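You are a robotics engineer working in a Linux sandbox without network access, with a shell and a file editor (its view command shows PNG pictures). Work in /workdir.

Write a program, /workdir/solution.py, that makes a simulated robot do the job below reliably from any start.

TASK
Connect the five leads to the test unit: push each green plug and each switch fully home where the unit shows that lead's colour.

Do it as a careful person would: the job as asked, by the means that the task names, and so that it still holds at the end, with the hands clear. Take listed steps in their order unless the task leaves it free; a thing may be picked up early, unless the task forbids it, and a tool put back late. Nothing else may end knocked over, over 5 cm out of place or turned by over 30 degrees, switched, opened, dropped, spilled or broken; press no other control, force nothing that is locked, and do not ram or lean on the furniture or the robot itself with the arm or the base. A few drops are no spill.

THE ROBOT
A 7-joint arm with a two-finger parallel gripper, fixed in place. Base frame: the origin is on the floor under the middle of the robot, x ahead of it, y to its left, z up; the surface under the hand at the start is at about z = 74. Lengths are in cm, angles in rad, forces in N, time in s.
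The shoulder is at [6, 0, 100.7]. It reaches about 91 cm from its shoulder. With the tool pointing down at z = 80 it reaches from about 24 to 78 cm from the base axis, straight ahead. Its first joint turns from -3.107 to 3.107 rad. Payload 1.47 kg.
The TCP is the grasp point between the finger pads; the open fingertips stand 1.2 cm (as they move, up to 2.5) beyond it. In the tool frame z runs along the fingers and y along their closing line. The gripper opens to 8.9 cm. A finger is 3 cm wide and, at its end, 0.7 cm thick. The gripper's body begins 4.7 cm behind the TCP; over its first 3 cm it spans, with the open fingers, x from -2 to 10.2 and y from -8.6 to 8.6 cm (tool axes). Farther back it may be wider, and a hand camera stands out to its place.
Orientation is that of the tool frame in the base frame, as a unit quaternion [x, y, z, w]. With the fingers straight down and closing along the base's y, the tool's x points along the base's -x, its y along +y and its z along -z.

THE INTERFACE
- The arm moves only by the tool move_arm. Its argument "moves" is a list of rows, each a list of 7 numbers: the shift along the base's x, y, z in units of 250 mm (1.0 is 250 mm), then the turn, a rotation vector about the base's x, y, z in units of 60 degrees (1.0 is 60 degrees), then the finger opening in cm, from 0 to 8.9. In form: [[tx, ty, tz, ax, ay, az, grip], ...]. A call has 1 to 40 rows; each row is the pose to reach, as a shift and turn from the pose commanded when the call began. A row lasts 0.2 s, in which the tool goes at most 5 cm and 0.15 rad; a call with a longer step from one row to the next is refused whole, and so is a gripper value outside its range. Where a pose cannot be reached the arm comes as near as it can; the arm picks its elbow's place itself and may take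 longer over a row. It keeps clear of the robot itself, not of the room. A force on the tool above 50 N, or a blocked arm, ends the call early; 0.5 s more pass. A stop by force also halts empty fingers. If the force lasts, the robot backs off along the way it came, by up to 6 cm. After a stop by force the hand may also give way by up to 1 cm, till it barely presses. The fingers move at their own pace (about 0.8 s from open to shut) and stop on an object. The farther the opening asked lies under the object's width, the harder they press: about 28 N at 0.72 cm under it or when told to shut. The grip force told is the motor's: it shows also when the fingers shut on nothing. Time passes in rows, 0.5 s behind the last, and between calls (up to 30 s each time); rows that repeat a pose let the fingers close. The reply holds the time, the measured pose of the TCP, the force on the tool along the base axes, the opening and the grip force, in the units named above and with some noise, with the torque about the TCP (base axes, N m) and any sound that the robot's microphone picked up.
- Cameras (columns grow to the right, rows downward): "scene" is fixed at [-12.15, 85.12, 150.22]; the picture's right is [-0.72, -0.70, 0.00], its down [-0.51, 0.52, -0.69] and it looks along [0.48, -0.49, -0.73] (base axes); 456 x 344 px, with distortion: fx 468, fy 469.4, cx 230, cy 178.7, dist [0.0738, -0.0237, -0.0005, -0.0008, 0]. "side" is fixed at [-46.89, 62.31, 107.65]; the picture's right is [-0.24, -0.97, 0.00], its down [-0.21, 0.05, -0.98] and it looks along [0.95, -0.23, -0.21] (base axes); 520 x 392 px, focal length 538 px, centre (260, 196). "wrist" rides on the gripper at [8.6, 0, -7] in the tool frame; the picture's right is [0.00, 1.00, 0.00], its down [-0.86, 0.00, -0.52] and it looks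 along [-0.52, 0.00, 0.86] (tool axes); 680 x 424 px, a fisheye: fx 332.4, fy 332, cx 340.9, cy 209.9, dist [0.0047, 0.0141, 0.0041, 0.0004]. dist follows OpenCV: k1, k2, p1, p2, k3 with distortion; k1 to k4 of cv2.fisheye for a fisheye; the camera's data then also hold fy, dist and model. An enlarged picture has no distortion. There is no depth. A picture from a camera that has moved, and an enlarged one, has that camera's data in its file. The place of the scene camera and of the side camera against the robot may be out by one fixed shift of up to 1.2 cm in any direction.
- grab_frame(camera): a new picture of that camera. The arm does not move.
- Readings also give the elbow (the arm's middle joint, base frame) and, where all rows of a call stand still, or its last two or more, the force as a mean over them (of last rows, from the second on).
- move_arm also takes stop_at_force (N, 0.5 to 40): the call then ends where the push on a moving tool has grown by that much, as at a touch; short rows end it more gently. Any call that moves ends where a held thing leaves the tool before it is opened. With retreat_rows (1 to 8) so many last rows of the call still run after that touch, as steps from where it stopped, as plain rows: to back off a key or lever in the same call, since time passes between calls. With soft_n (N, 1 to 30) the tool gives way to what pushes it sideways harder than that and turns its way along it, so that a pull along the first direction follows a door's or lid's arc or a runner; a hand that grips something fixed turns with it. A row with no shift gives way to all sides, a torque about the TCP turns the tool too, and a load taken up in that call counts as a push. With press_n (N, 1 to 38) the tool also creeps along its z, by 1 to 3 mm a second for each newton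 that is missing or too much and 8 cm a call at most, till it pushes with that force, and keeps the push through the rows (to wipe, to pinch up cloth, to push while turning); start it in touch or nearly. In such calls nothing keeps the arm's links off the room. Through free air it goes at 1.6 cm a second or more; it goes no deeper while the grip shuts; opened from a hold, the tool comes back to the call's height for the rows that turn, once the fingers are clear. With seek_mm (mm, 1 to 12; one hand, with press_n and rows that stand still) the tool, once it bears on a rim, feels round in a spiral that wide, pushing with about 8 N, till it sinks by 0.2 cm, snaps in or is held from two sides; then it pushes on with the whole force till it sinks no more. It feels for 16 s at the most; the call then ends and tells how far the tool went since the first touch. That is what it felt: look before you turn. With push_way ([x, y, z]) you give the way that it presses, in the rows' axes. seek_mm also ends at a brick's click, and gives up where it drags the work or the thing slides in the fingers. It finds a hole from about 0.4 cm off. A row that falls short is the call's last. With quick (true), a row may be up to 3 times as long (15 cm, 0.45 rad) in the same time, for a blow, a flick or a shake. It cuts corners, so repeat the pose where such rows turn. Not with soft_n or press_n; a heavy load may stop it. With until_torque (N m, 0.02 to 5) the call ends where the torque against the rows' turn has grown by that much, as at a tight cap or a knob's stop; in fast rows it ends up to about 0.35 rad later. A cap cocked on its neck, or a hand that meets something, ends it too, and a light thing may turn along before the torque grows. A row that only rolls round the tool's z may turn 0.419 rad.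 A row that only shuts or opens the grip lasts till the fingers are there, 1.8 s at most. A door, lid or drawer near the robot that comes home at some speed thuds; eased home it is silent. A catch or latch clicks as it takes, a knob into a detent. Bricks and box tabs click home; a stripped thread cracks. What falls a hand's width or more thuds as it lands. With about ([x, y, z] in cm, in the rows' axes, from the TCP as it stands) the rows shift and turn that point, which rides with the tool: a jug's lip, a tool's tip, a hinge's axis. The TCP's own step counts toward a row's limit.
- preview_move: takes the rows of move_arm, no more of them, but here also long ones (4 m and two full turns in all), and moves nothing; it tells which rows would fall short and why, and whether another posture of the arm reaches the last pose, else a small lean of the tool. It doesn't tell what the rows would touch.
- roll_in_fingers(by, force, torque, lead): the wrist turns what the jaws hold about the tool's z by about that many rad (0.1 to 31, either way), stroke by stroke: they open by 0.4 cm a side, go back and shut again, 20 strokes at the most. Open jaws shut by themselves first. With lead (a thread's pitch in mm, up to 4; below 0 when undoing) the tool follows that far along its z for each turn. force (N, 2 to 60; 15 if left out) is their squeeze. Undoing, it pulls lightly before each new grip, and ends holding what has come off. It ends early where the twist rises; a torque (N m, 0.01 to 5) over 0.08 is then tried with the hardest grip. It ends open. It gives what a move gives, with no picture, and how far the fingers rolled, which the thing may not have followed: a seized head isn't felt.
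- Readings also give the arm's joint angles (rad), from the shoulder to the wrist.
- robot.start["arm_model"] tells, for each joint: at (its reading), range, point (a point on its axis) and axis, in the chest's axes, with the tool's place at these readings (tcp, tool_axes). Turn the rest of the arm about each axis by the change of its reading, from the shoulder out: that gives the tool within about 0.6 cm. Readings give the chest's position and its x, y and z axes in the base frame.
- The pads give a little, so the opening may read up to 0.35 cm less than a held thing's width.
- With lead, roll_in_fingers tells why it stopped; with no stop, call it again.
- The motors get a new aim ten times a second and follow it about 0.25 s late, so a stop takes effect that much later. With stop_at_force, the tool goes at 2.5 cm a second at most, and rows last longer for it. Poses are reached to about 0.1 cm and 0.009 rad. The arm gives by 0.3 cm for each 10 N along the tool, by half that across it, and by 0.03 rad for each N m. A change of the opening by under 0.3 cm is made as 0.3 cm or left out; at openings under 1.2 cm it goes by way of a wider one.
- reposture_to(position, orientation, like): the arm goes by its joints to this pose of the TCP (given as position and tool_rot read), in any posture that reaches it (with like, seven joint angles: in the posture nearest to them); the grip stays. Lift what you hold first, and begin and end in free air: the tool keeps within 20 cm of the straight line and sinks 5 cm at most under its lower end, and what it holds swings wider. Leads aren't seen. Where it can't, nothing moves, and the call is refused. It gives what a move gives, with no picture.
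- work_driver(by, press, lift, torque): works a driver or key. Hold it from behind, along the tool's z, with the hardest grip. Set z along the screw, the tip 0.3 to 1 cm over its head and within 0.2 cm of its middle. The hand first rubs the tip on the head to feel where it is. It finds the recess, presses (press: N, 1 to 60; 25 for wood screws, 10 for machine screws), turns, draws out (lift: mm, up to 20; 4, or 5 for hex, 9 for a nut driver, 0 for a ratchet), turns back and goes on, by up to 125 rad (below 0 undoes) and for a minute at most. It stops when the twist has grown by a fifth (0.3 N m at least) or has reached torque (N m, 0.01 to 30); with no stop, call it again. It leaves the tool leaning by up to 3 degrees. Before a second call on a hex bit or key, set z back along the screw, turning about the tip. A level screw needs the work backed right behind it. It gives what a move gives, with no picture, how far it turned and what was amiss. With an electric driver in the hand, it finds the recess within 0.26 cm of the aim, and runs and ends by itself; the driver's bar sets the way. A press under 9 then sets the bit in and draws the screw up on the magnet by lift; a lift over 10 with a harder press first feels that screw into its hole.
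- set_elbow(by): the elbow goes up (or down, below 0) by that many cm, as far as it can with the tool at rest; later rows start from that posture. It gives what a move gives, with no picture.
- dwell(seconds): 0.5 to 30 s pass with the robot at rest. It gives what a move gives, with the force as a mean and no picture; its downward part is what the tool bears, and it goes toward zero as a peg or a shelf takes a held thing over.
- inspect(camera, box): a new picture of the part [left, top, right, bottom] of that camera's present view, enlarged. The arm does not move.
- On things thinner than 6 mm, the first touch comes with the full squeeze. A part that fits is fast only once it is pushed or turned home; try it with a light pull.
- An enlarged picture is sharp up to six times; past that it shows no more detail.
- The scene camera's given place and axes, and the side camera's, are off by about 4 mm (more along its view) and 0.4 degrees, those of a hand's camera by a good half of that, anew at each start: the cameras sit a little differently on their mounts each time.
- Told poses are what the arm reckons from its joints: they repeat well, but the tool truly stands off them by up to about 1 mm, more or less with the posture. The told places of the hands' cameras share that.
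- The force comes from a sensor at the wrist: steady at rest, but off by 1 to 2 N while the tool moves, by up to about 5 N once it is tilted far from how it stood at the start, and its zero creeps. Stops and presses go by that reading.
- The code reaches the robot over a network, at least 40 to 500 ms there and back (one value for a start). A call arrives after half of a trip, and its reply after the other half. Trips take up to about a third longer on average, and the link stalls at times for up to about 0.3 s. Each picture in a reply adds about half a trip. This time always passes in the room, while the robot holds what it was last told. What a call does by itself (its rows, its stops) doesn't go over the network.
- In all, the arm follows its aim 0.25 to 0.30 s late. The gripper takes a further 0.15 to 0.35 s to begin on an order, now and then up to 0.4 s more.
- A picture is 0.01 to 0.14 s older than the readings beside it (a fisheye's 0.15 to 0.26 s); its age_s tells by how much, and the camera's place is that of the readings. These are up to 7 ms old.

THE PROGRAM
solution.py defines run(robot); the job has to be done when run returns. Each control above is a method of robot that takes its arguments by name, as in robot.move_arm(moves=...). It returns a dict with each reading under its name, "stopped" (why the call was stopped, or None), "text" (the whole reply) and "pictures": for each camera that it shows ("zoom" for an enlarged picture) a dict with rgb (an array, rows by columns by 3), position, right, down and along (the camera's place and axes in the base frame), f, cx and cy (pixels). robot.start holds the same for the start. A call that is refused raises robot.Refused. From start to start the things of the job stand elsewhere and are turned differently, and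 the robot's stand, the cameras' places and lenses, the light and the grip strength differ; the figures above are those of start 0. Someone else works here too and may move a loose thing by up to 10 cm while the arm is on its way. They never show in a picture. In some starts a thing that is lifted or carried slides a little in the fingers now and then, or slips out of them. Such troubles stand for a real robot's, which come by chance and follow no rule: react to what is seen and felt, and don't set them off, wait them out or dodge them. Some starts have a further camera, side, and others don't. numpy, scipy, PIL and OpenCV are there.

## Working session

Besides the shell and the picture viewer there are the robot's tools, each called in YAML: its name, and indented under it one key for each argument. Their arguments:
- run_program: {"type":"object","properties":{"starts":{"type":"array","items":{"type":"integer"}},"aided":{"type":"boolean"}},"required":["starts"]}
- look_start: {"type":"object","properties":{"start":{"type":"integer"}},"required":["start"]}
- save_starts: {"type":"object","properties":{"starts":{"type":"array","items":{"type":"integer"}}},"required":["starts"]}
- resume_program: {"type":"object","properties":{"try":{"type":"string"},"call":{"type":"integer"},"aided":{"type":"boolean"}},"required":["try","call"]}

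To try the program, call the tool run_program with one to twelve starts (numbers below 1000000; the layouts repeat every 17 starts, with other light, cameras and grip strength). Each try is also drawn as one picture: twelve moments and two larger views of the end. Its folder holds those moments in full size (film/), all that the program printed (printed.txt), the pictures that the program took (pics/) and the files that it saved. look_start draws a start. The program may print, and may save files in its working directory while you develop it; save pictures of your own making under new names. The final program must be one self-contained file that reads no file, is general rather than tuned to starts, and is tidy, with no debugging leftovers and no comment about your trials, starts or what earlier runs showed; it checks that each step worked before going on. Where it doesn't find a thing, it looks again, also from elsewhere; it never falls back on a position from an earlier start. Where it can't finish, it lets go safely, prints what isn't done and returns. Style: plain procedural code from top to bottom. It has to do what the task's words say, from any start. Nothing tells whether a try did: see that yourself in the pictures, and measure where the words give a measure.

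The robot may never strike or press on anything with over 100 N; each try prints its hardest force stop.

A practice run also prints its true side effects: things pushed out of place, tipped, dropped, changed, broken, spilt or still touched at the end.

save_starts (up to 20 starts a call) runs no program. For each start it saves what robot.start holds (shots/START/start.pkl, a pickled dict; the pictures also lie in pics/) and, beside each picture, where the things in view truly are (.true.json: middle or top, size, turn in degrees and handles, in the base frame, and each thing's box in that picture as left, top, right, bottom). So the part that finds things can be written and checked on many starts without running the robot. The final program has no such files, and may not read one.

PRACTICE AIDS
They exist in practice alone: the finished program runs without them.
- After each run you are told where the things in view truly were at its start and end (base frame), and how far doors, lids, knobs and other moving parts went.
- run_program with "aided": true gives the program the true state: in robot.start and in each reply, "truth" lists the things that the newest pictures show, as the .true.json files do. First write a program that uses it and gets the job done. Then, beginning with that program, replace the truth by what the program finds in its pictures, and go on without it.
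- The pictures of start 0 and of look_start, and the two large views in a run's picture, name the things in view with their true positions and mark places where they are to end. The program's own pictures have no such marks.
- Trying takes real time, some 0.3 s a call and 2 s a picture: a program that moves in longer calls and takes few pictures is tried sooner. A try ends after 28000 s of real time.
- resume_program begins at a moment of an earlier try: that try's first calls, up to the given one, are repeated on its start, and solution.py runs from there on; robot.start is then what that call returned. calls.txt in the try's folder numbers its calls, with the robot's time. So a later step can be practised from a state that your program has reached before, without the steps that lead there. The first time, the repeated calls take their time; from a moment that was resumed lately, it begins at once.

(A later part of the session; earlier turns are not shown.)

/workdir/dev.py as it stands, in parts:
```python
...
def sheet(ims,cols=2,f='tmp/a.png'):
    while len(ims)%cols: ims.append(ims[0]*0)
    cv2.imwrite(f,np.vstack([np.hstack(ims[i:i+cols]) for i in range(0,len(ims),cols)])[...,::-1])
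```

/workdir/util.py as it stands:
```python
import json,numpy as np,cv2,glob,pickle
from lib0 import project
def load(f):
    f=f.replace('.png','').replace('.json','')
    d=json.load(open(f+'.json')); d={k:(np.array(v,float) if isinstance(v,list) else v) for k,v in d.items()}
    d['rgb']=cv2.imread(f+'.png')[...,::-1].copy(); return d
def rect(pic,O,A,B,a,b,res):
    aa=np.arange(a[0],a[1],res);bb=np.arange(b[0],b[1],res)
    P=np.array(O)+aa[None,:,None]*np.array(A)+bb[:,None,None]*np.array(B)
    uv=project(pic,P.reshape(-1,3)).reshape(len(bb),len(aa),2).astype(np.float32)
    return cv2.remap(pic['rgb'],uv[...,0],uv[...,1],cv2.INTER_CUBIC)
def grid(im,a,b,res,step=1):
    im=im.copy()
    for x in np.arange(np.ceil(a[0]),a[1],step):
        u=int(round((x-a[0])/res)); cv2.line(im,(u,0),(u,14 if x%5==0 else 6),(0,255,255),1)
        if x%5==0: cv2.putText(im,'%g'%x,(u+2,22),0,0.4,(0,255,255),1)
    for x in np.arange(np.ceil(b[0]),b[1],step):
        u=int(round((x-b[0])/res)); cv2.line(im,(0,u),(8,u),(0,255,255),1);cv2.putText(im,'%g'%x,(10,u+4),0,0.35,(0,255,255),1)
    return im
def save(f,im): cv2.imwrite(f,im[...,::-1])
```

```bash
cd /workdir && cat src/i_act.py src/x_dev.py
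```

```text
# Taking, moving and pushing home

def heard(job, sound):
    return any(sound in line for line in job['reading']['text'].splitlines() if line.startswith('heard'))


def holding(job):
    return job['reading']['gripper_width'] > 0.04


def fingertips(job):
    """The pose in the unit's frame of the middle of the fingertips."""
    return inverse(job['unit']) @ here(job) @ pose((0, job['centre'], FINGER_REACH)) @ hand((0, 0, 0))


def let_go(job):
    set_opening(job, WORK_OPENING)
    rise(job)


def carry(job, stops, limit=6):
    """Takes the fingertips through some poses and heights. Returns False if the lead held them back or slipped out."""
    for place, height in stops:
        if not move(job, within_reach(job, hand_at(job, place, height)), 0.6, hold=0, stop_at_force=limit) or not holding(job):
            say(job, '!! stopped')  # dev
            return False
    return True


def take(job, hold):
    """Brings the fingers down on both sides of a hold and shuts them. Returns False if they got nothing."""
    on_cable = hold['opening'] == CABLE_OPENING
    job['opening'] = hold['opening']
    move(job, hand_at(job, hold['pose'], 8))
    if not move(job, hand_at(job, hold['pose'], 2.4), 0.5, stop_at_force=5):
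        return False
    move_exactly(job, hand_at(job, hold['pose'], 2.4))
    move(job, hand_at(job, hold['pose'], GRIP_HEIGHT), 0.3, stop_at_force=4)
    say(job, 'down')  # dev
    if distance_to(job, hand_at(job, hold['pose'], GRIP_HEIGHT)) > 0.5:
        return False
    if on_cable and job['reading']['stopped'] is None:
        move(job, hand_at(job, hold['pose'], -0.25), 0.06, stop_at_force=2.5)
        say(job, 'touch')  # dev
    set_opening(job, 0.0)
    say(job, 'grip')  # dev
    return holding(job)


def lay_down(job, place):
    """Lowers what the fingers hold onto the table at a pose in the unit's frame and lets go."""
    move(job, hand_at(job, place, GRIP_HEIGHT), 0.4, stop_at_force=4)
    let_go(job)


def draw_clear(job, end, hold, paths):
    """Draws a connector backward, by its body or its cable, out of what crowds it."""
    goal = choose_resting_place(job, end, hold, paths)
    dev_hold(job, end, hold, goal)  # dev
    if not take(job, hold):
        job['failed holds'][end] += [hold['pose'][:2, 3]] * 4
        let_go(job)
        return
    if not carry(job, [(hold['pose'] @ pose((-2, 0, 0)), 1.2), (goal, 2.0)]):
        job['failed holds'][end].append(hold['pose'][:2, 3])
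    lay_down(job, fingertips(job))


def turning(place, yaw, height):
    """Stops that turn the hand on the spot to a yaw, by way of facing the unit."""
    return [(pose(place[:3, 3], between), height) for between in np.linspace(angles(place)[0], yaw, 3)[1:]]


def lift_out(job, end, start):
    """Lifts a lead by one end till it hangs free of the others, and lays it down on top of them, toward its socket."""
    meets = list(crossings(job, end[1]).values())
    spot = np.vstack(meets).mean(0) if meets else job['cables'][end][-1]
    way = choose_laying_way(job, end)
    dev_way(job, way)  # dev
    halfway, above = (pose((*point, 0), angles(start)[0]) for point in ((start[:2, 3] + spot) / 2, spot))
    yaw = angles(way[0][0])[0]
    job['hooked'] = {pair for pair in job['hooked'] if end[1] not in pair}
    free = carry(job, [(start, 3), (halfway, 10), (above, 19), (above, 32), (above, HANGING_LENGTH + 3)], 4)
    dev_look(job)  # dev
    free = free and carry(job, turning(above, yaw, HANGING_LENGTH + 4) + [(pose(above[:3, 3], yaw), HANGING_LENGTH + 11)], 4)
    dev_look(job)  # dev
    if free:
        carry(job, [(way[0][0], HANGING_LENGTH + 6)], 4)
        dev_look(job)  # dev
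        return carry(job, way, 4)
    return holding(job) and carry(job, way[-2:], 4)


def measure_held(job, end, held):
    """Where the connector sits in the fingers, as its pose in the tool's frame, or None if it isn't seen there."""
    guess = here(job) @ held
    view = look(job, apply(guess, (-1.5, 0, 0)), 2.6)
    parts = connector_model(*end, sleeve=None)
    place, share = guess, 0.0
    for pitch in (0, 0.2, -0.2):
        start = shift_onto_edges(view, parts, guess @ pose((-3, 0, 0), pitch=pitch) @ pose((3, 0, 0)), 1.0)
        found = fit(view, parts, start, (0.3, 0.2, 0.2, 0.1, 0.1, 0.03), (0.3, 0.2, 0.15, 0.1, 0.06, 0.05), pivot=(-3, 0, 0))
        if found[1] > share + 0.03:
            place, share = found
    debug('    held', share, apply(inverse(guess), place[:3, 3]), np.degrees(angles(inverse(guess) @ place)))
    return inverse(here(job)) @ place if share > 0.6 else None


def push_home(job, end, mouth, held):
    """Pushes the held connector in by small steps, giving way sideways. Returns True once it has snapped in."""
    axes = mouth[:3, :3]
    rest = np.array(job['reading']['wrist_force'])
    line = here(job)[:3, 3]
    snapped = False
    log = []  # dev
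    for _ in range(24):
        force = axes.T @ (job['reading']['wrist_force'] - rest)
        depth = apply(inverse(mouth), (here(job) @ held)[:3, 3])[0]
        log.append('(%.2f|%.0f %.0f %.0f%s)' % (depth, *force, ' S' if heard(job, 'snap') else ''))  # dev
        blocked = force[0] < -30 and depth < 0.1
        if snapped or blocked or force[0] < -42 or depth > KINDS[end[0]]['depth'] + 0.6:
            break
        snapped = heard(job, 'snap')
        aside = axes.T @ (here(job)[:3, 3] - line)
        give = np.clip(aside + force / 50, -0.2, 0.2) - aside
        move(job, pose(axes @ (0.22, give[1], give[2])) @ here(job))
    snapped |= heard(job, 'snap')
    debug('    push', *log)
    for _ in range(3):
        force = job['reading']['wrist_force'] - rest
        if np.linalg.norm(force) < 2:
            break
        move(job, pose(force / 26) @ here(job))
    return snapped


def connect(job, end, place, hold):
    """Takes a connector by its grip, carries it to its socket and pushes it home. Returns True if it snapped in."""
    size = KINDS[end[0]]
    dev_hold(job, end, hold, None)  # dev
    if not take(job, hold) or abs(job['reading']['gripper_width'] - size['width']) > 0.1:
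        job['failed holds'][end].append(hold['pose'][:2, 3])
        let_go(job)
        return False
    held = inverse(here(job)) @ job['unit'] @ place
    mouth = job['unit'] @ pose((0, job['sockets'][end], 0))
    if end[0] == 'plug' and partner(end) in job['loose'] and is_hooked(job, end[1]):
        carried = lift_out(job, end, hold['pose'])
    elif job['snags'][end]:
        carried = carry(job, [(hold['pose'], CARRY_HEIGHT + 3), (pose((-6, job['sockets'][end], 0)), CARRY_HEIGHT + 3)])
    else:
        behind = pose((min(hold['pose'][0, 3], -13), job['sockets'][end], 0))
        carried = carry(job, [(hold['pose'], CARRY_HEIGHT), (behind, CARRY_HEIGHT)])
    if not (carried and carry(job, [(pose((-6, job['sockets'][end], 0)), CARRY_HEIGHT)])):
        if holding(job):
            job['snags'][end] += 1
            move(job, hand_at(job, hold['pose'], CARRY_HEIGHT), 2)
            lay_down(job, hold['pose'])
        return False
    for lower in (0, 0.15, -0.15, 0.3):
        move(job, mouth @ pose((-2, 0, 3)) @ inverse(held), 1.5)
        held = measure_held(job, end, held)
        if held is None:
            break
        job['centre'] = grip_point(end, held)[1]
        mouth = socket_seen(job, look(job), end)
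        job['table'] = mouth[2, 3] - SOCKET_HEIGHT
        move(job, mouth @ pose((-1.0, 0, -lower)) @ inverse(held), 1.5)
        move_exactly(job, mouth @ pose((-0.35, 0, -lower)) @ inverse(held))
        if push_home(job, end, mouth, held):
            let_go(job)
            return True
        move(job, mouth @ pose((-1.5, 0, 0)) @ inverse(held), 0.5)
    behind = pose((-22, job['sockets'][end], 0))
    carry(job, [(behind, CARRY_HEIGHT)])
    lay_down(job, behind)
    return False


def work_on(job, end, paths):
    """One step for a loose connector: connects it if the fingers have room at its grip, else draws it clear."""
    seen = examine(job, end)
    if seen is None:
        job['false leads'][end] = job['false leads'].get(end, np.False_) | around_point(grip_point(end, job['loose'][end]), 3)
        return
    job['false leads'] = {}
    place, chart, eye = seen
    job['loose'][end] = place
    holds = list_holds(job, end, place, chart, eye)
    if job['snags'][end] > 1:
        job['snags'][end] = 0
        draw_clear(job, end, min(holds, key=lambda hold: hold['cost'] - 0.03 * hold['behind']), paths)
    elif paths or holds[0]['clutter'] > 0.08:
        draw_clear(job, end, min(holds, key=lambda hold: hold['cost']), paths)
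    elif connect(job, end, place, holds[0]):
        job['snapped'].add(end)


def run(robot):
    start = robot.start
    wrist = start['pictures']['wrist'] if 'wrist' in start['pictures'] else robot.grab_frame(camera='wrist')['pictures']['wrist']
    job = {'robot': robot, 'reading': start, 'opening': FULL_OPENING, 'table': SURFACE, 'lens': make_view(wrist),
           'camera': inverse(tool_pose(start)) @ camera_pose(wrist), 'mount': np.eye(4), 'centre': 0.0,
           'shoulder': np.add(start['chest position'], start['arm_model']['point'][0]),
           'snapped': set(), 'hooked': set(), 'false leads': {}, 'failed holds': collections.defaultdict(list),
           'tries': collections.Counter(), 'shifts': collections.Counter(), 'snags': collections.Counter()}
    dev_begin(job)  # dev
    if not survey_unit(job):
        print('Nothing is connected: the test unit could not be made out.')
        return
    for _ in range(32):
        survey_table(job, SURVEY_SPOTS)
        ends = [end for end in job['loose'] if job['tries'][end] < 7]
        if not ends:
            break
        end, paths = choose_step(job, ends)
        job['shifts' if paths else 'tries'][end] += 1
        work_on(job, end, paths)
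    dev_end(job)  # dev
    print('not home:', [name_of(end) for end in job['sockets'] if end not in job['depths']])
import pickle
np.set_printoptions(precision=2, suppress=True, linewidth=200)
DEV = {'n': 0, 'out': [], 'names': {}, 'log': open('log.txt', 'w') if __name__ != '__main__' else None}
def debug(*a):
    print(*[round(float(v), 2) if isinstance(v, float) else v for v in a], file=DEV['log'], flush=True)

def tag(end): return end[1][0].upper() + end[0][0]

def say(job, what):
    r = job['reading']
    extra = [l for l in r['text'].split('\n') if l.startswith(('heard', 'the tool went'))]
    debug('   ', what, r['time_s'], apply(inverse(job['unit']), r['position']), 'F', r['wrist_force'], 'w', r['gripper_width'], (r['stopped'] or '')[15:55], *extra)

def slim(v): return dict({k: x for k, x in v.items() if k not in ('features', 'rgb')}, file=DEV['names'][id(v['rgb'])])

def dev_begin(job):
    robot = job['robot']
    class Spy:
        Refused = robot.Refused; start = robot.start
        def __getattr__(self, name):
            def call(**k):
                r = getattr(robot, name)(**k); DEV['calls'] = DEV.get('calls', 0) + 1
                for cam, p in r.get('pictures', {}).items(): DEV['names'][id(p['rgb'])] = '%03d_%s' % (DEV['calls'], cam)
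                for l in r.get('text', '').split('\n'):
                    if (l.startswith('heard') and 'snap' not in l) or 'left the tool' in l: debug('    !!', DEV['calls'], l[:90])
                return r
            return call
    job['robot'] = Spy()

def dev_survey(job, views, scores):
    DEV['n'] += 1
    DEV['out'].append(('survey', DEV['n'], [slim(v) for v in views], dict(job['loose']), dict(job['depths'])))
    dev_end(job)
    debug('#%d call %d t %.0f' % (DEV['n'], DEV.get('calls', 0), job['reading']['time_s']), 'in:', ' '.join('%s %.2f' % (tag(e), d) for e, d in job['depths'].items()), '| lost:', [tag(e) for e in job['sockets'] if e not in job['depths'] and e not in job['loose']])
    debug('    seat', ' | '.join(job['dev']))
    debug('    loose', ' '.join('%s(%.0f %.0f %.0f° %.2f)' % (tag(e), *grip_point(e, P)[:2], math.degrees(angles(P)[0]), scores[e]) for e, P in job['loose'].items()))

def dev_close(job, end, view, close, place, score, share):
    DEV['out'].append(('close', DEV['n'], end, slim(view), slim(close), place))
    debug('  ', tag(end), 'score', score, 'share', share, grip_point(end, place), np.degrees(angles(place)))

def dev_hold(job, end, hold, goal):
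    DEV['out'].append(('hold', DEV['n'], end, hold, goal, [np.packbits(m) for m in job['dev'][:2]], job['dev'][2]))
    debug('   ', 'CONNECT' if goal is None else 'DRAW', tag(end), 'call', DEV.get('calls', 0), 'behind', hold['behind'], 'clutter', hold['clutter'], *(() if goal is None else ('to', goal[:2, 3], math.degrees(angles(goal)[0]))))

def dev_way(job, way):
    DEV['out'].append(('way', DEV['n'], way))
    debug('    LIFT', *['(%.0f %.0f %.0f°)' % (*P[:2, 3], math.degrees(angles(P)[0])) for P, _ in way])

def dev_look(job):
    job['robot'].grab_frame(camera='scene')
    DEV['out'].append(('hang', DEV['n'], DEV['calls'], slim(look(job)), here(job)))

def dev_end(job):
    keep = {k: job[k] for k in ('unit', 'sockets', 'camera', 'mount', 'yaw', 'table', 'labels', 'centre', 'shoulder') if k in job}
    pickle.dump((keep, DEV['out']), open('out.pkl', 'wb'))
```

```bash
cd /workdir && cat t_r.py dev.py; ls runs/016_start38; cat runs/016_start38/log.txt | grep -v seat | cut -c1-230 | tail -120
```

```text
exec(open('dev.py').read())
def mosaic_img(unit,views,z=-3.5,step=0.1,xs=(-38,3),ys=(-38,38)):
    G=grid(xs,ys,z,step)[::-1,::-1]; P=apply(unit,G)
    best=np.full(G.shape[:2],1e9); im=np.zeros(G.shape[:2]+(3,),np.uint8)
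    for v in views:
        px=project(v,P); d=np.linalg.norm(P-v['pose'][:3,3],axis=-1); d[~in_picture(v,px)]=1e9
        m=d<best; im[m]=sample(v['rgb'],px)[m]; best[m]=d[m]
    return im
run=sys.argv[1]; sel=[int(a) for a in sys.argv[2:]]
job,out=load_run(run)
N=len(sel) or max(o[1] for o in out); cols=4 if N>9 else 3 if N>4 else 2; step=76/(1800/cols)
px=lambda p:np.round(np.stack([(38-p[...,1])/step,(3-p[...,0])/step],-1)).astype(np.int32)
ims=[]
for o in out:
    if sel and o[1] not in sel: continue
    if o[0]=='survey':
        im=mosaic_img(job['unit'],o[2],step=step); ims.append(im); cv2.putText(im,str(o[1]),(4,im.shape[0]-6),0,0.6,(255,255,0),2)
    if o[0]=='hold':
        _,n,end,hold,goal,_,cable=o
        for P,c in ((hold['pose'],(255,0,255)),(goal,(0,255,255))):
            if P is not None:
                w=hold['opening']/2+0.7; cv2.polylines(im,[px(apply(P,[(-1.5,-w,0),(1.5,-w,0),(2.2,0,0),(1.5,w,0),(-1.5,w,0)]))],True,c,1,cv2.LINE_AA)
while len(ims)%cols: ims.append(ims[0]*0)
cv2.imwrite('tmp/a.png',np.vstack([np.hstack(ims[i:i+cols]) for i in range(0,len(ims),cols)])[...,::-1])
import pickle,sys,time,glob,os
from util import load,save
import numpy as np
for f in os.environ.get('PARTS','a_head b_pics c_model d_arm e_unit f_chart g_find h_plan i_act x_dev').split(): exec(open(f'/workdir/src/{f}.py').read())
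np.set_printoptions(precision=3,suppress=True,linewidth=200)
def debug(*a): print(*a)
def overlay(v,parts,place,ground='table',im=None,col=(255,0,255),scale=1):
    im=v['rgb'].copy() if im is None else im
    P,_,_=visible_edges(parts,apply(inverse(place),v['pose'][:3,3]),ground,0.05)
    for u,w in project(v,apply(place,P)): cv2.circle(im,(int(((u+.5)*scale-.5)*8),int(((w+.5)*scale-.5)*8)),7,col,-1,cv2.LINE_AA,3)
    return im
def start_job(run):
    import json
    n=int(run.split('start')[-1].strip('/'))
    v=make_view(load(run+'/pics/000_wrist'))
    return v

PAL=np.array([(255,0,0),(255,130,0),(255,255,0),(0,80,255),(255,255,255),(0,255,0),(0,0,0),(110,110,110),(60,40,60),(255,0,255)],np.uint8)
def chart_img(c): return np.ascontiguousarray(PAL[c][::-1,::-1])
def cpx(p):
    c=cells(p); return np.stack([CHART_SHAPE[1]-1-c[...,0],CHART_SHAPE[0]-1-c[...,1]],-1)
def fake_job(run):
    import json
    unit,sockets,out=pickle.load(open(run+'/out.pkl','rb'))
    s=pickle.load(open('shots/%d/start.pkl'%(int(run.split('start')[-1])%17),'rb'))
    job={'unit':unit,'sockets':sockets,'camera':inverse(tool_pose(s))@camera_pose(s['pictures']['wrist']),'mount':np.eye(4),'yaw':angles(unit)[0],'table':unit[2,3]-4}
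    return job,out
def true_pose(t, kind, yaw0):
    yaw = math.radians(t['yaw'] + 90)
    if math.cos(yaw - yaw0) < 0: yaw += math.pi
    return pose(t['centre'], yaw) @ pose((3.05 if kind == 'plug' else 2.0, 0, 0))
def load_run(run):
    job,out=pickle.load(open(run+'/out.pkl','rb'))
    calls=[int(l.split()[0]) for l in open(run+'/calls.txt') if l.split()[-1] in('grab_frame','inspect')]
    files=sorted([f for f in os.listdir(run+'/pics') if f.endswith('.png') and not f.startswith('000')],key=lambda f:int(f.split('_')[0]))
    assert len(calls)==len(files),(len(calls),len(files))
    fm=dict(zip(calls,files))
    def fill(v):
        if 'rgb' not in v: v['name']=fm[int(v['file'].split('_')[0])]; v['rgb']=np.ascontiguousarray(cv2.imread(f"{run}/pics/{v['name']}")[...,::-1])
    for o in out:
        if o[0]=='survey': [fill(v) for v in o[2]]
        if o[0]=='close': fill(o[3]); fill(o[4])
    job.update({k:collections.Counter() for k in ('tries','shifts','snags')}); job['false leads']={}
    return job,out
def merged(job,views):
    eyes=np.array([eye_of(job,v) for v in views]); charts=[make_chart(job,v) for v in views]
    d=[np.linalg.norm(chart_points()-e,axis=-1)+1000*shows(c,'unseen') for c,e in zip(charts,eyes)]
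    return np.choose(np.argmin(d,0),charts)
def set_state(job,o):
    job.update(loose=dict(o[3]),depths=dict(o[4]),chart=merged(job,o[2]),shoulder=np.array([6,0,100.7]),snapped=set(o[4]))
    job.setdefault('hooked',set()); job['failed holds']=collections.defaultdict(list)
    job['cables']={e:cable_of(job,job['chart'],e,P,44) for e,P in job['loose'].items()}
def line(im,p,c,closed=False): cv2.polylines(im,[np.round(cpx(np.asarray(p))).astype(np.int32)],closed,c,1,cv2.LINE_AA)
def box(im,P,c,w=2): line(im,apply(P,[(-1.5,-w,0),(1.5,-w,0),(2.2,0,0),(1.5,w,0),(-1.5,w,0)]),c,True)
def sheet(ims,cols=2,f='tmp/a.png'):
    while len(ims)%cols: ims.append(ims[0]*0)
    cv2.imwrite(f,np.vstack([np.hstack(ims[i:i+cols]) for i in range(0,len(ims),cols)])[...,::-1])
calls.txt
film
film.png
log.txt
out.pkl
pics
printed.txt
solution.py
    down 121.9 [-12.3  -18.1   -1.17] F [0.1, 0.8, 0.1] w 2.64 
    grip 124.2 [-12.3  -18.1   -1.15] F [0.1, 1.0, 0.3] w 1.4 
#4 call 75 t 142 in:  | lost: []
    loose Yp(-23 -19 7° 0.65) Rs(-13 8 -15° 0.74) Os(-5 -2 0° 0.56) Rp(-12 12 -22° 0.73) Wp(-10 24 38° 0.71) Op(-6 3 7° 0.74) Bs(-26 -14 -15° 0.51) Bp(-28 -7 0° 0.38) Ys(-18 -23 7° 0.72) Ws(-7 21 38° 0.73)
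    order owrby 2.36 hooked bo yb rw
   Op score 0.98 share 0.99 [-5.91  2.78 -3.27] [ 4.92 -0.08 -0.14]
    CONNECT Op call 78 behind 3.6 clutter 0.0
    down 161.1 [-6.09  2.65 -1.12] F [0.1, 0.9, -0.1] w 2.56 
    grip 163.4 [-6.09  2.66 -1.09] F [0.1, 0.8, -0.2] w 1.4 
    LIFT (-22 -26 115°) (-24 -15 88°) (-20 -4 61°) (-16 0 48°) (-12 4 34°)
    held 1.0 [-0.09 -0.05  0.08] [-0.    1.26 -2.03]
    push (-0.40|0 0 0) (-0.19|-0 0 -0) (0.02|-1 1 0) (0.14|-3 1 1) (0.22|-6 -0 1) (0.33|-9 -0 2) (0.47|-10 -1 2) (0.75|-10 -1 2 S) (0.74|-14 1 3)
#5 call 132 t 266 in: Op 0.80 | lost: []
    loose Rs(-13 8 -15° 0.73) Ws(-7 21 38° 0.73) Rp(-12 12 -22° 0.73) Wp(-10 24 38° 0.68) Os(-21 -24 -60° 0.65) Ys(-18 -23 7° 0.73) Yp(-23 -19 7° 0.66) Bs(-26 -14 -15° 0.41) Bp(-22 -16 -53° 0.32)
   Os score 1.0 share 0.97 [-20.89 -24.18  -3.12] [-72.14  -9.18  -0.06]
    CONNECT Os call 135 behind 3.25 clutter 0.0
    down 284.6 [-21.01 -24.03  -1.  ] F [0.3, 0.2, 1.3] w 2.59 
    grip 286.8 [-21.   -24.03  -1.03] F [0.6, 1.4, 1.7] w 1.6 
    held 0.94 [-0.03 -0.01 -0.04] [ 0.03 -1.06 -0.38]
    push (-0.37|0 0 0) (-0.13|-0 0 0) (-0.01|-1 -1 -1) (0.16|-4 -0 -1) (0.28|-8 1 1) (0.31|-9 1 1) (0.40|-13 2 2) (0.70|-9 0 0 S) (0.83|-12 1 2)
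#6 call 171 t 328 in: Op 0.81 Os 0.76 | lost: []
    loose Rs(-13 8 -22° 0.74) Yp(-23 -19 7° 0.57) Rp(-12 12 -22° 0.73) Wp(-10 24 38° 0.71) Bs(-26 -14 -15° 0.50) Bp(-28 -7 -8° 0.37) Ys(-19 -23 7° 0.73) Ws(-7 21 38° 0.73)
    order wrby 2.36 Rs 6 hooked bo yb rw yo
   Rs score 1.0 share 1.0 [-12.96   7.52  -3.47] [-17.9    0.18  -0.33]
    DRAW Rs call 174 behind 3.25 clutter 0.0 to [-24.76   5.39] 10.26
    down 343.8 [-13.15   7.42  -1.07] F [0.5, 0.3, 0.0] w 2.56 
    grip 346.1 [-13.16   7.42  -1.07] F [0.6, 0.3, 0.0] w 1.6 
#7 call 192 t 365 in: Op 0.83 Os 0.82 | lost: []
    loose Ws(-11 17 30° 0.74) Rp(-12 12 -15° 0.73) Wp(-13 22 38° 0.64) Rs(-24 5 -15° 0.57) Bp(-28 -6 -22° 0.36) Ys(-19 -23 7° 0.73) Yp(-23 -19 7° 0.64) Bs(-26 -14 -15° 0.51)
    order wrby 2.01 Rs 1 hooked bo yb rw yo
   Rs score 0.97 share 0.99 [-23.71   5.31  -3.47] [-11.5   -0.01  -0.5 ]
    DRAW Rs call 195 behind 3.25 clutter 0.0 to [-27.69   5.71] -5.77
    down 383.2 [-23.79   5.38  -1.01] F [0.4, 0.5, -0.1] w 2.59 
    grip 385.4 [-23.8    5.39  -1.02] F [0.3, 0.5, 0.0] w 1.6 
#8 call 213 t 401 in: Op 0.80 Os 0.80 | lost: []
    loose Ws(-12 17 30° 0.74) Rp(-12 12 -15° 0.73) Wp(-13 22 30° 0.72) Rs(-27 5 -30° 0.51) Bp(-28 -6 -22° 0.37) Ys(-19 -23 7° 0.73) Yp(-23 -19 7° 0.62) Bs(-26 -14 -15° 0.54)
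    order wrby 0.0 hooked bo yb rw yo
   Wp score 0.97 share 0.99 [-12.88  22.16  -3.27] [32.56 -0.24 -0.12]
    CONNECT Wp call 216 behind 3.6 clutter 0.0
    down 419.2 [-13.02  22.04  -1.11] F [0.4, 0.4, -0.1] w 2.56 
    grip 421.2 [-13.   22.   -1.1] F [0.7, 0.2, -0.2] w 1.4 
    LIFT (-14 -10 138°) (-20 -0 109°) (-20 11 80°) (-18 16 66°) (-15 20 52°)
    held 1.0 [-0.01 -0.01 -0.02] [0.1  0.34 0.47]
    push (-0.29|0 0 0) (-0.10|0 0 0) (0.09|-1 -1 0) (0.18|-4 -1 1) (0.29|-7 -1 1) (0.39|-9 -1 3) (0.65|-8 -0 2 S) (0.77|-8 -0 1)
#9 call 269 t 525 in: Wp 0.80 Op 0.80 Os 0.80 | lost: []
    loose Ws(-12 -10 -45° 0.71) Rs(-25 8 7° 0.59) Rp(-25 5 -60° 0.67) Bp(-28 -6 -22° 0.36) Ys(-19 -23 7° 0.73) Yp(-23 -19 7° 0.69) Bs(-26 -14 -15° 0.51)
   Ws score 0.97 share 0.99 [-12.55 -10.62  -3.44] [-41.89  -0.77  -0.48]
    CONNECT Ws call 272 behind 3.25 clutter 0.0
    down 540.2 [-12.65 -10.51  -1.06] F [0.7, 0.3, 0.2] w 2.64 
    grip 542.5 [-12.65 -10.5   -1.06] F [0.7, 0.2, 0.2] w 1.6 
    held 0.85 [-0.   -0.01 -0.09] [-0.45 -1.7  -1.06]
    push (-0.26|0 0 0) (-0.06|1 0 0) (0.06|-2 0 1) (0.14|-4 -0 0) (0.18|-9 1 4) (0.19|-14 2 5) (0.21|-18 2 5) (0.21|-21 2 5) (0.84|-11 -0 -1 S) (0.83|-16 1 1)
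#10 call 308 t 580 in: Wp 0.76 Op 0.76 Ws 0.86 Os 0.82 | lost: []
    loose Rs(-25 8 15° 0.62) Yp(-23 -19 7° 0.64) Bs(-26 -14 -15° 0.51) Bp(-28 -7 -8° 0.41) Ys(-19 -23 7° 0.73) Rp(-24 6 -75° 0.66)
    order rby 0.0 hooked rw bo yb yo yw bw
   Rp score 1.0 share 0.99 [-24.63   5.03  -3.32] [-54.25   0.07   0.18]
    DRAW Rp call 311 behind 9.1 clutter 0.0 to [-30.07  19.24] -77.17
    down 596.7 [-27.97   9.59  -1.12] F [0.2, -0.1, 0.3] w 1.48 
    touch 598.6 [-27.96   9.6   -1.34] F [0.0, 0.1, 0.1] w 1.48 6: the force on the tool changed by as m
    grip 600.9 [-27.97   9.6   -1.35] F [-0.1, 0.1, 0.1] w 0.24 
#11 call 330 t 620 in: Wp 0.80 Op 0.81 Ws 0.85 Os 0.82 | lost: []
    loose Rs(-28 16 7° 0.64) Rp(-29 14 -75° 0.66) Bp(-28 -6 -22° 0.36) Ys(-19 -23 7° 0.73) Yp(-23 -19 7° 0.66) Bs(-26 -14 -15° 0.51)
    order bry 0.0 hooked rw bo yb yo yw bw
   Bp score 1.0 share 0.99 [-27.67  -6.78  -3.28] [-1.16 -0.18 -0.46]
    CONNECT Bp call 333 behind 3.6 clutter 0.0
    down 636.6 [-27.83  -6.79  -1.09] F [0.2, 0.4, 0.4] w 2.56 
    grip 638.9 [-27.79  -6.8   -1.06] F [0.0, 0.4, 0.8] w 1.4 
    LIFT (-26 -8 115°) (-27 3 82°) (-22 13 50°) (-17 16 33°) (-12 18 17°)
    held 1.0 [-0.05  0.02  0.18] [0.08 2.1  5.53]
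    push (-0.29|0 0 0) (-0.13|0 -0 0) (0.01|-3 -0 0) (0.12|-6 -1 2) (0.16|-9 -1 2) (0.26|-12 -1 3) (0.32|-15 -1 3) (0.38|-18 -1 5) (0.57|-16 -1 3) (0.76|-18 -1 3 S) (0.76|-23 -1 4)
#12 call 389 t 734 in: Bp 0.84 Wp 0.79 Op 0.79 Ws 0.84 Os 0.81 | lost: []
    loose Rs(-27 17 7° 0.59) Rp(-28 14 -83° 0.66) Bs(-25 -4 -90° 0.67) Ys(-19 -23 7° 0.73) Yp(-23 -19 7° 0.69)
   Bs score 1.0 share 0.99 [-24.92  -4.04  -3.46] [-91.24   0.18  -0.32]
    CONNECT Bs call 392 behind 3.25 clutter 0.0
    down 750.5 [-24.92  -3.88  -1.07] F [0.5, 0.0, -0.2] w 2.56 
    grip 752.6 [-24.93  -3.87  -1.07] F [0.5, 0.1, -0.1] w 1.6 
    held 0.94 [ 0.03 -0.04 -0.11] [-1.76 -0.42 -0.02]
    push (-0.31|0 0 0) (-0.09|-0 0 -0) (0.02|-3 0 -0) (0.10|-5 -0 0) (0.20|-9 1 3) (0.28|-12 0 3) (0.38|-15 1 4) (0.39|-19 1 5) (0.79|-13 -0 1 S) (0.83|-18 1 4)
#13 call 429 t 797 in: Bp 0.82 Wp 0.76 Op 0.76 Bs 0.81 Ws 0.84 Os 0.81 | lost: []
    loose Yp(-23 -19 7° 0.69) Ys(-19 -23 7° 0.73) Rp(-28 14 -68° 0.66) Rs(-27 17 7° 0.67)
    order yr 0.0 hooked rw yo rb yw
   Yp score 1.0 share 0.99 [-23.15 -18.76  -3.24] [ 8.84 -0.22 -0.21]
    CONNECT Yp call 432 behind 3.6 clutter 0.0
    down 814.1 [-23.27 -18.86  -1.14] F [0.4, 0.1, 0.1] w 2.64 
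    grip 816.3 [-23.26 -18.86  -1.12] F [0.5, 0.2, 0.3] w 1.4 
    LIFT (-20 -18 103°) (-21 -7 86°) (-18 4 69°) (-15 9 60°) (-12 14 52°)
    held 1.0 [-0.05 -0.01 -0.07] [0.05 0.12 0.82]
    push (-0.38|0 0 0) (-0.14|-0 -0 0) (-0.02|-2 1 0) (0.09|-5 0 1) (0.15|-9 -0 2) (0.26|-12 0 4) (0.32|-15 0 3) (0.61|-13 -0 2 S) (0.76|-14 0 2)
#14 call 486 t 909 in: Bp 0.85 Yp 0.83 Wp 0.80 Op 0.80 Bs 0.85 Ws 0.84 Os 0.81 | lost: []
    loose Rp(-28 14 -68° 0.66) Rs(-27 17 7° 0.68) Ys(-19 -16 -90° 0.72)
   Ys score 0.99 share 1.0 [-18.71 -15.65  -3.44] [-85.16  -0.14  -0.08]
    CONNECT Ys call 489 behind 3.25 clutter 0.0
    down 925.1 [-18.8  -15.52  -1.07] F [0.2, -0.2, 0.0] w 2.56 
    grip 927.3 [-18.8  -15.52  -1.06] F [0.0, -0.2, 0.2] w 1.6 
    held 0.94 [ 0.04 -0.09 -0.09] [-1.15 -0.04  0.01]
    push (-0.33|0 0 0) (-0.13|-0 -0 -0) (0.02|-2 -0 -0) (0.14|-6 1 2) (0.18|-11 3 4) (0.33|-11 2 3) (0.51|-11 1 2) (0.57|-13 2 2) (0.81|-12 1 2 S) (0.81|-18 3 4)
#15 call 526 t 968 in: Bp 0.80 Yp 0.80 Wp 0.77 Op 0.78 Bs 0.84 Ws 0.85 Ys 0.80 Os 0.80 | lost: []
    loose Rp(-28 14 -68° 0.66) Rs(-27 17 7° 0.68)
    order r 1.0 hooked rw rb
   Rp score 1.0 share 0.99 [-27.98  14.01  -3.31] [-64.75   0.     0.24]
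    DRAW Rp call 529 behind 9.6 clutter 0.0 to [-29.63  28.39] -95.69
    down 982.0 [-30.66  19.5   -1.15] F [0.4, 0.1, 0.1] w 1.56 
    touch 984.0 [-30.64  19.52  -1.35] F [0.3, 0.0, 0.3] w 1.56 7: the force on the tool changed by as m
    grip 986.1 [-30.64  19.52  -1.35] F [0.3, 0.0, 0.2] w 0.29 
#16 call 547 t 1008 in: Bp 0.82 Yp 0.82 Wp 0.80 Op 0.81 Bs 0.83 Ws 0.82 Ys 0.80 Os 0.80 | lost: []
    loose Rp(-30 22 -97° 0.65) Rs(-28 24 -15° 0.68)
    order r 2.0 hooked rw rb
   Rp score 1.0 share 0.99 [-30.16  22.42  -3.34] [-94.34   0.29  -0.1 ]
    CONNECT Rp call 550 behind 3.6 clutter 0.0
    down 1025.6 [-30.21  22.61  -1.05] F [0.5, 0.0, -0.3] w 2.59 
    grip 1027.9 [-30.21  22.61  -1.04] F [0.5, -0.2, -0.1] w 1.44 
    LIFT (-23 -8 103°) (-24 3 86°) (-21 14 69°) (-18 19 60°) (-15 24 52°)
    held 1.0 [ 0.03  0.04 -0.03] [ 0.45 -0.3   0.68]
    push (-0.42|0 0 0) (-0.16|-0 -0 0) (0.02|-1 -0 0) (0.14|-4 -1 1) (0.23|-8 -1 2) (0.30|-11 -2 2) (0.48|-13 -2 1) (0.63|-13 -1 1) (0.77|-17 -2 1 S) (0.77|-22 -3 2)
  reposture 0.08 [-0.216, 1.583, 1.916, 2.182, -1.67, 1.74, 1.134]
#17 call 608 t 1151 in: Rp 0.80 Bp 0.78 Yp 0.78 Wp 0.81 Op 0.82 Bs 0.84 Ws 0.82 Ys 0.80 Os 0.78 | lost: []
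    loose Rs(-8 27 105° 0.49)
   Rs score 0.91 share 0.25 [-7.82 26.49 -3.43] [104.52  -0.02   2.  ]
#18 call 617 t 1165 in: Rp 0.82 Bp 0.80 Yp 0.79 Wp 0.76 Op 0.77 Bs 0.83 Ws 0.85 Ys 0.81 Os 0.81 | lost: ['Rs']
    loose 
```

```bash
cd /workdir && python3 t_r.py runs/016_start38 15 16 17 18; ls runs/016_start38/pics | tail -22
```

```text
623_wrist.json
623_wrist.png
631_zoom.json
631_zoom.png
632_wrist.json
632_wrist.png
656_wrist.json
656_wrist.png
658_wrist.json
658_wrist.png
660_wrist.json
660_wrist.png
662_wrist.json
662_wrist.png
663_zoom.json
663_zoom.png
665_wrist.json
665_wrist.png
667_wrist.json
667_wrist.png
669_wrist.json
669_wrist.png
```

View /workdir/tmp/a.png

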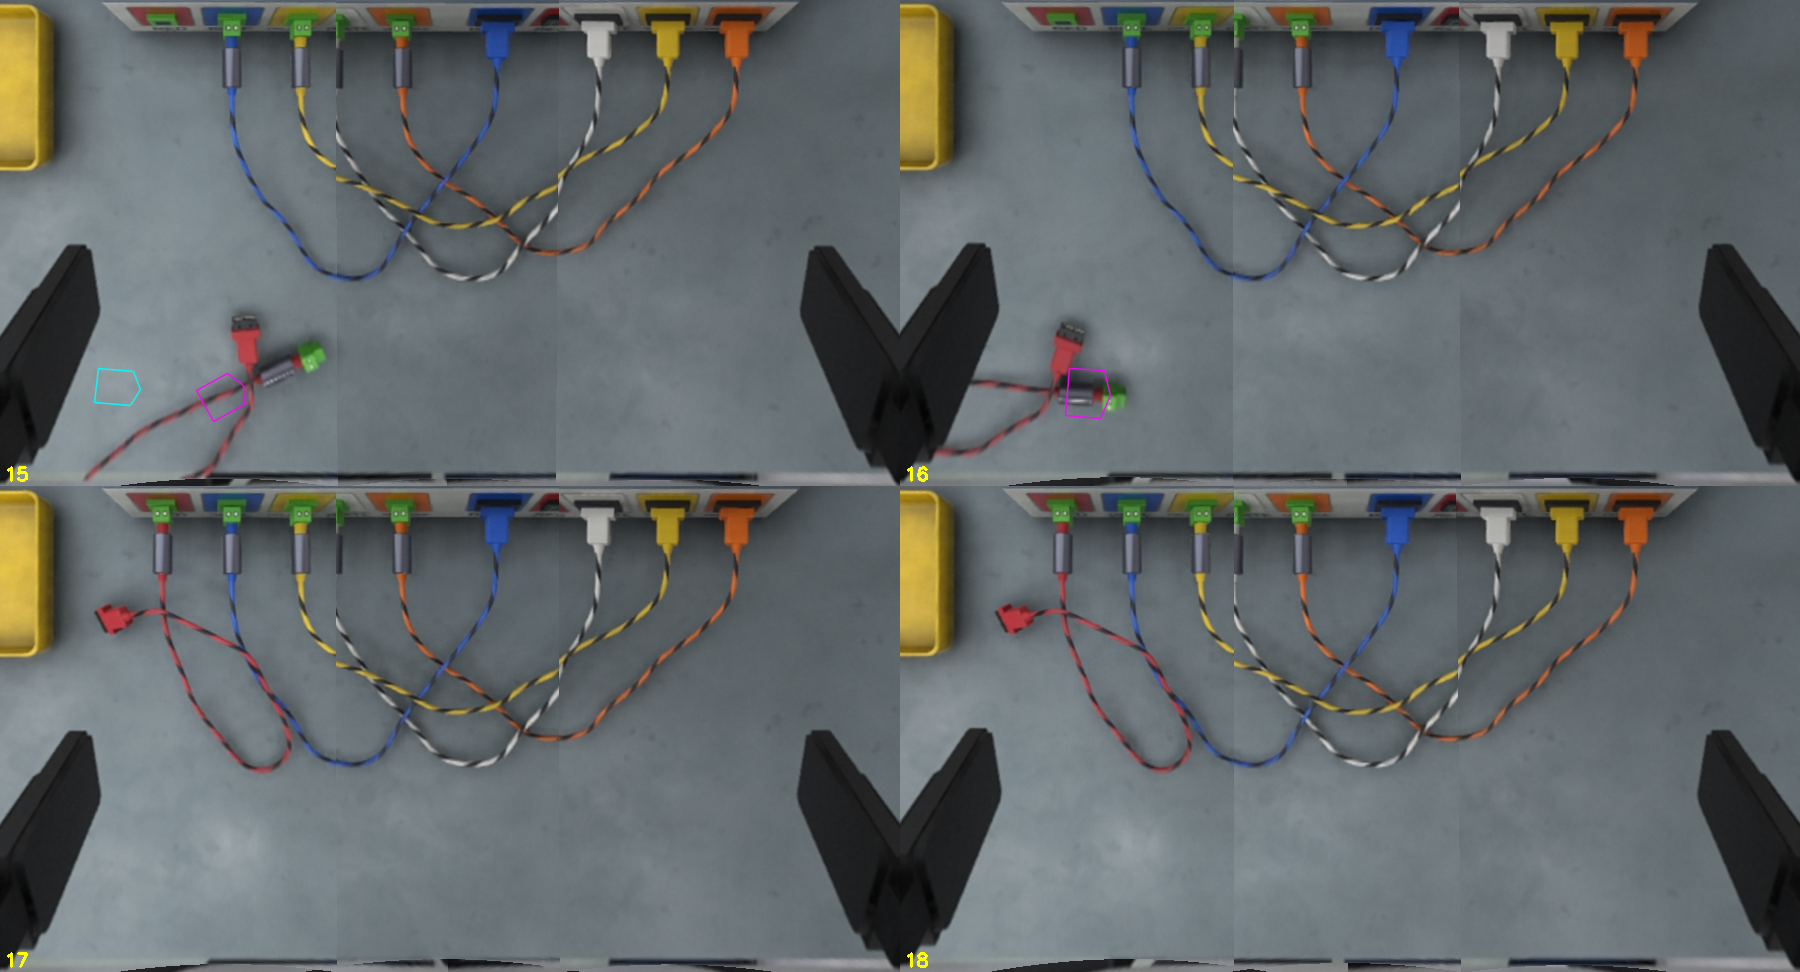

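```bash
cd /workdir && cat > t_g.py <<'E'
exec(open('dev.py').read())
run=sys.argv[1]; lo,hi=int(sys.argv[2]),int(sys.argv[3]); only=sys.argv[4:] 
calls=[int(l.split()[0]) for l in open(run+'/calls.txt') if l.split()[-1] in('grab_frame','inspect')]
files=sorted([f for f in os.listdir(run+'/pics') if f.endswith('.png') and not f.startswith('000')],key=lambda f:int(f.split('_')[0]))
ims=[]
for c,f in zip(calls,files):
    if lo<=c<=hi and (not only or any(o in f for o in only)):
        im=cv2.imread(f'{run}/pics/{f}')[...,::-1]; s=min(600/im.shape[1],400/im.shape[0]); im=cv2.resize(im,None,fx=s,fy=s,interpolation=cv2.INTER_CUBIC)
        o=np.zeros((400,600,3),np.uint8); o[:im.shape[0],:im.shape[1]]=im[:400,:600]; cv2.putText(o,'%d %s'%(c,f),(4,20),0,0.6,(255,255,0),2); ims.append(o)
sheet(ims,3)
E
python3 t_g.py runs/016_start38 551 616; sed -n 550,612p runs/016_start38/calls.txt | cut -c1-100 | head -40
```

```text
550 1014.8 s inspect
551 1017.0 s move_arm
552 1020.2 s move_arm
553 1021.3 s move_arm
554 1022.3 s move_arm
555 1023.4 s move_arm
556 1025.6 s move_arm
557 1027.9 s move_arm
558 1030.2 s move_arm
559 1035.6 s move_arm
560 1041.5 s move_arm
561 1047.5 s move_arm
562 1053.9 s move_arm
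563 1054.0 s grab_frame
564 1054.2 s grab_frame
565 1057.9 s move_arm
566 1061.6 s move_arm
567 1065.2 s move_arm
568 1065.3 s grab_frame
569 1065.5 s grab_frame
570 1086.0 s move_arm
571 1086.2 s grab_frame
572 1086.4 s grab_frame
573 1088.7 s move_arm
574 1094.3 s move_arm
575 1101.9 s move_arm
576 1107.2 s move_arm
577 1112.2 s move_arm
578 1116.5 s move_arm
579 1117.5 s move_arm
580 1117.6 s inspect
581 1118.0 s grab_frame
582 1119.6 s move_arm
583 1120.6 s move_arm
584 1121.7 s move_arm
585 1122.7 s move_arm
586 1123.8 s move_arm
587 1124.8 s move_arm
588 1125.9 s move_arm
589 1126.9 s move_arm
```

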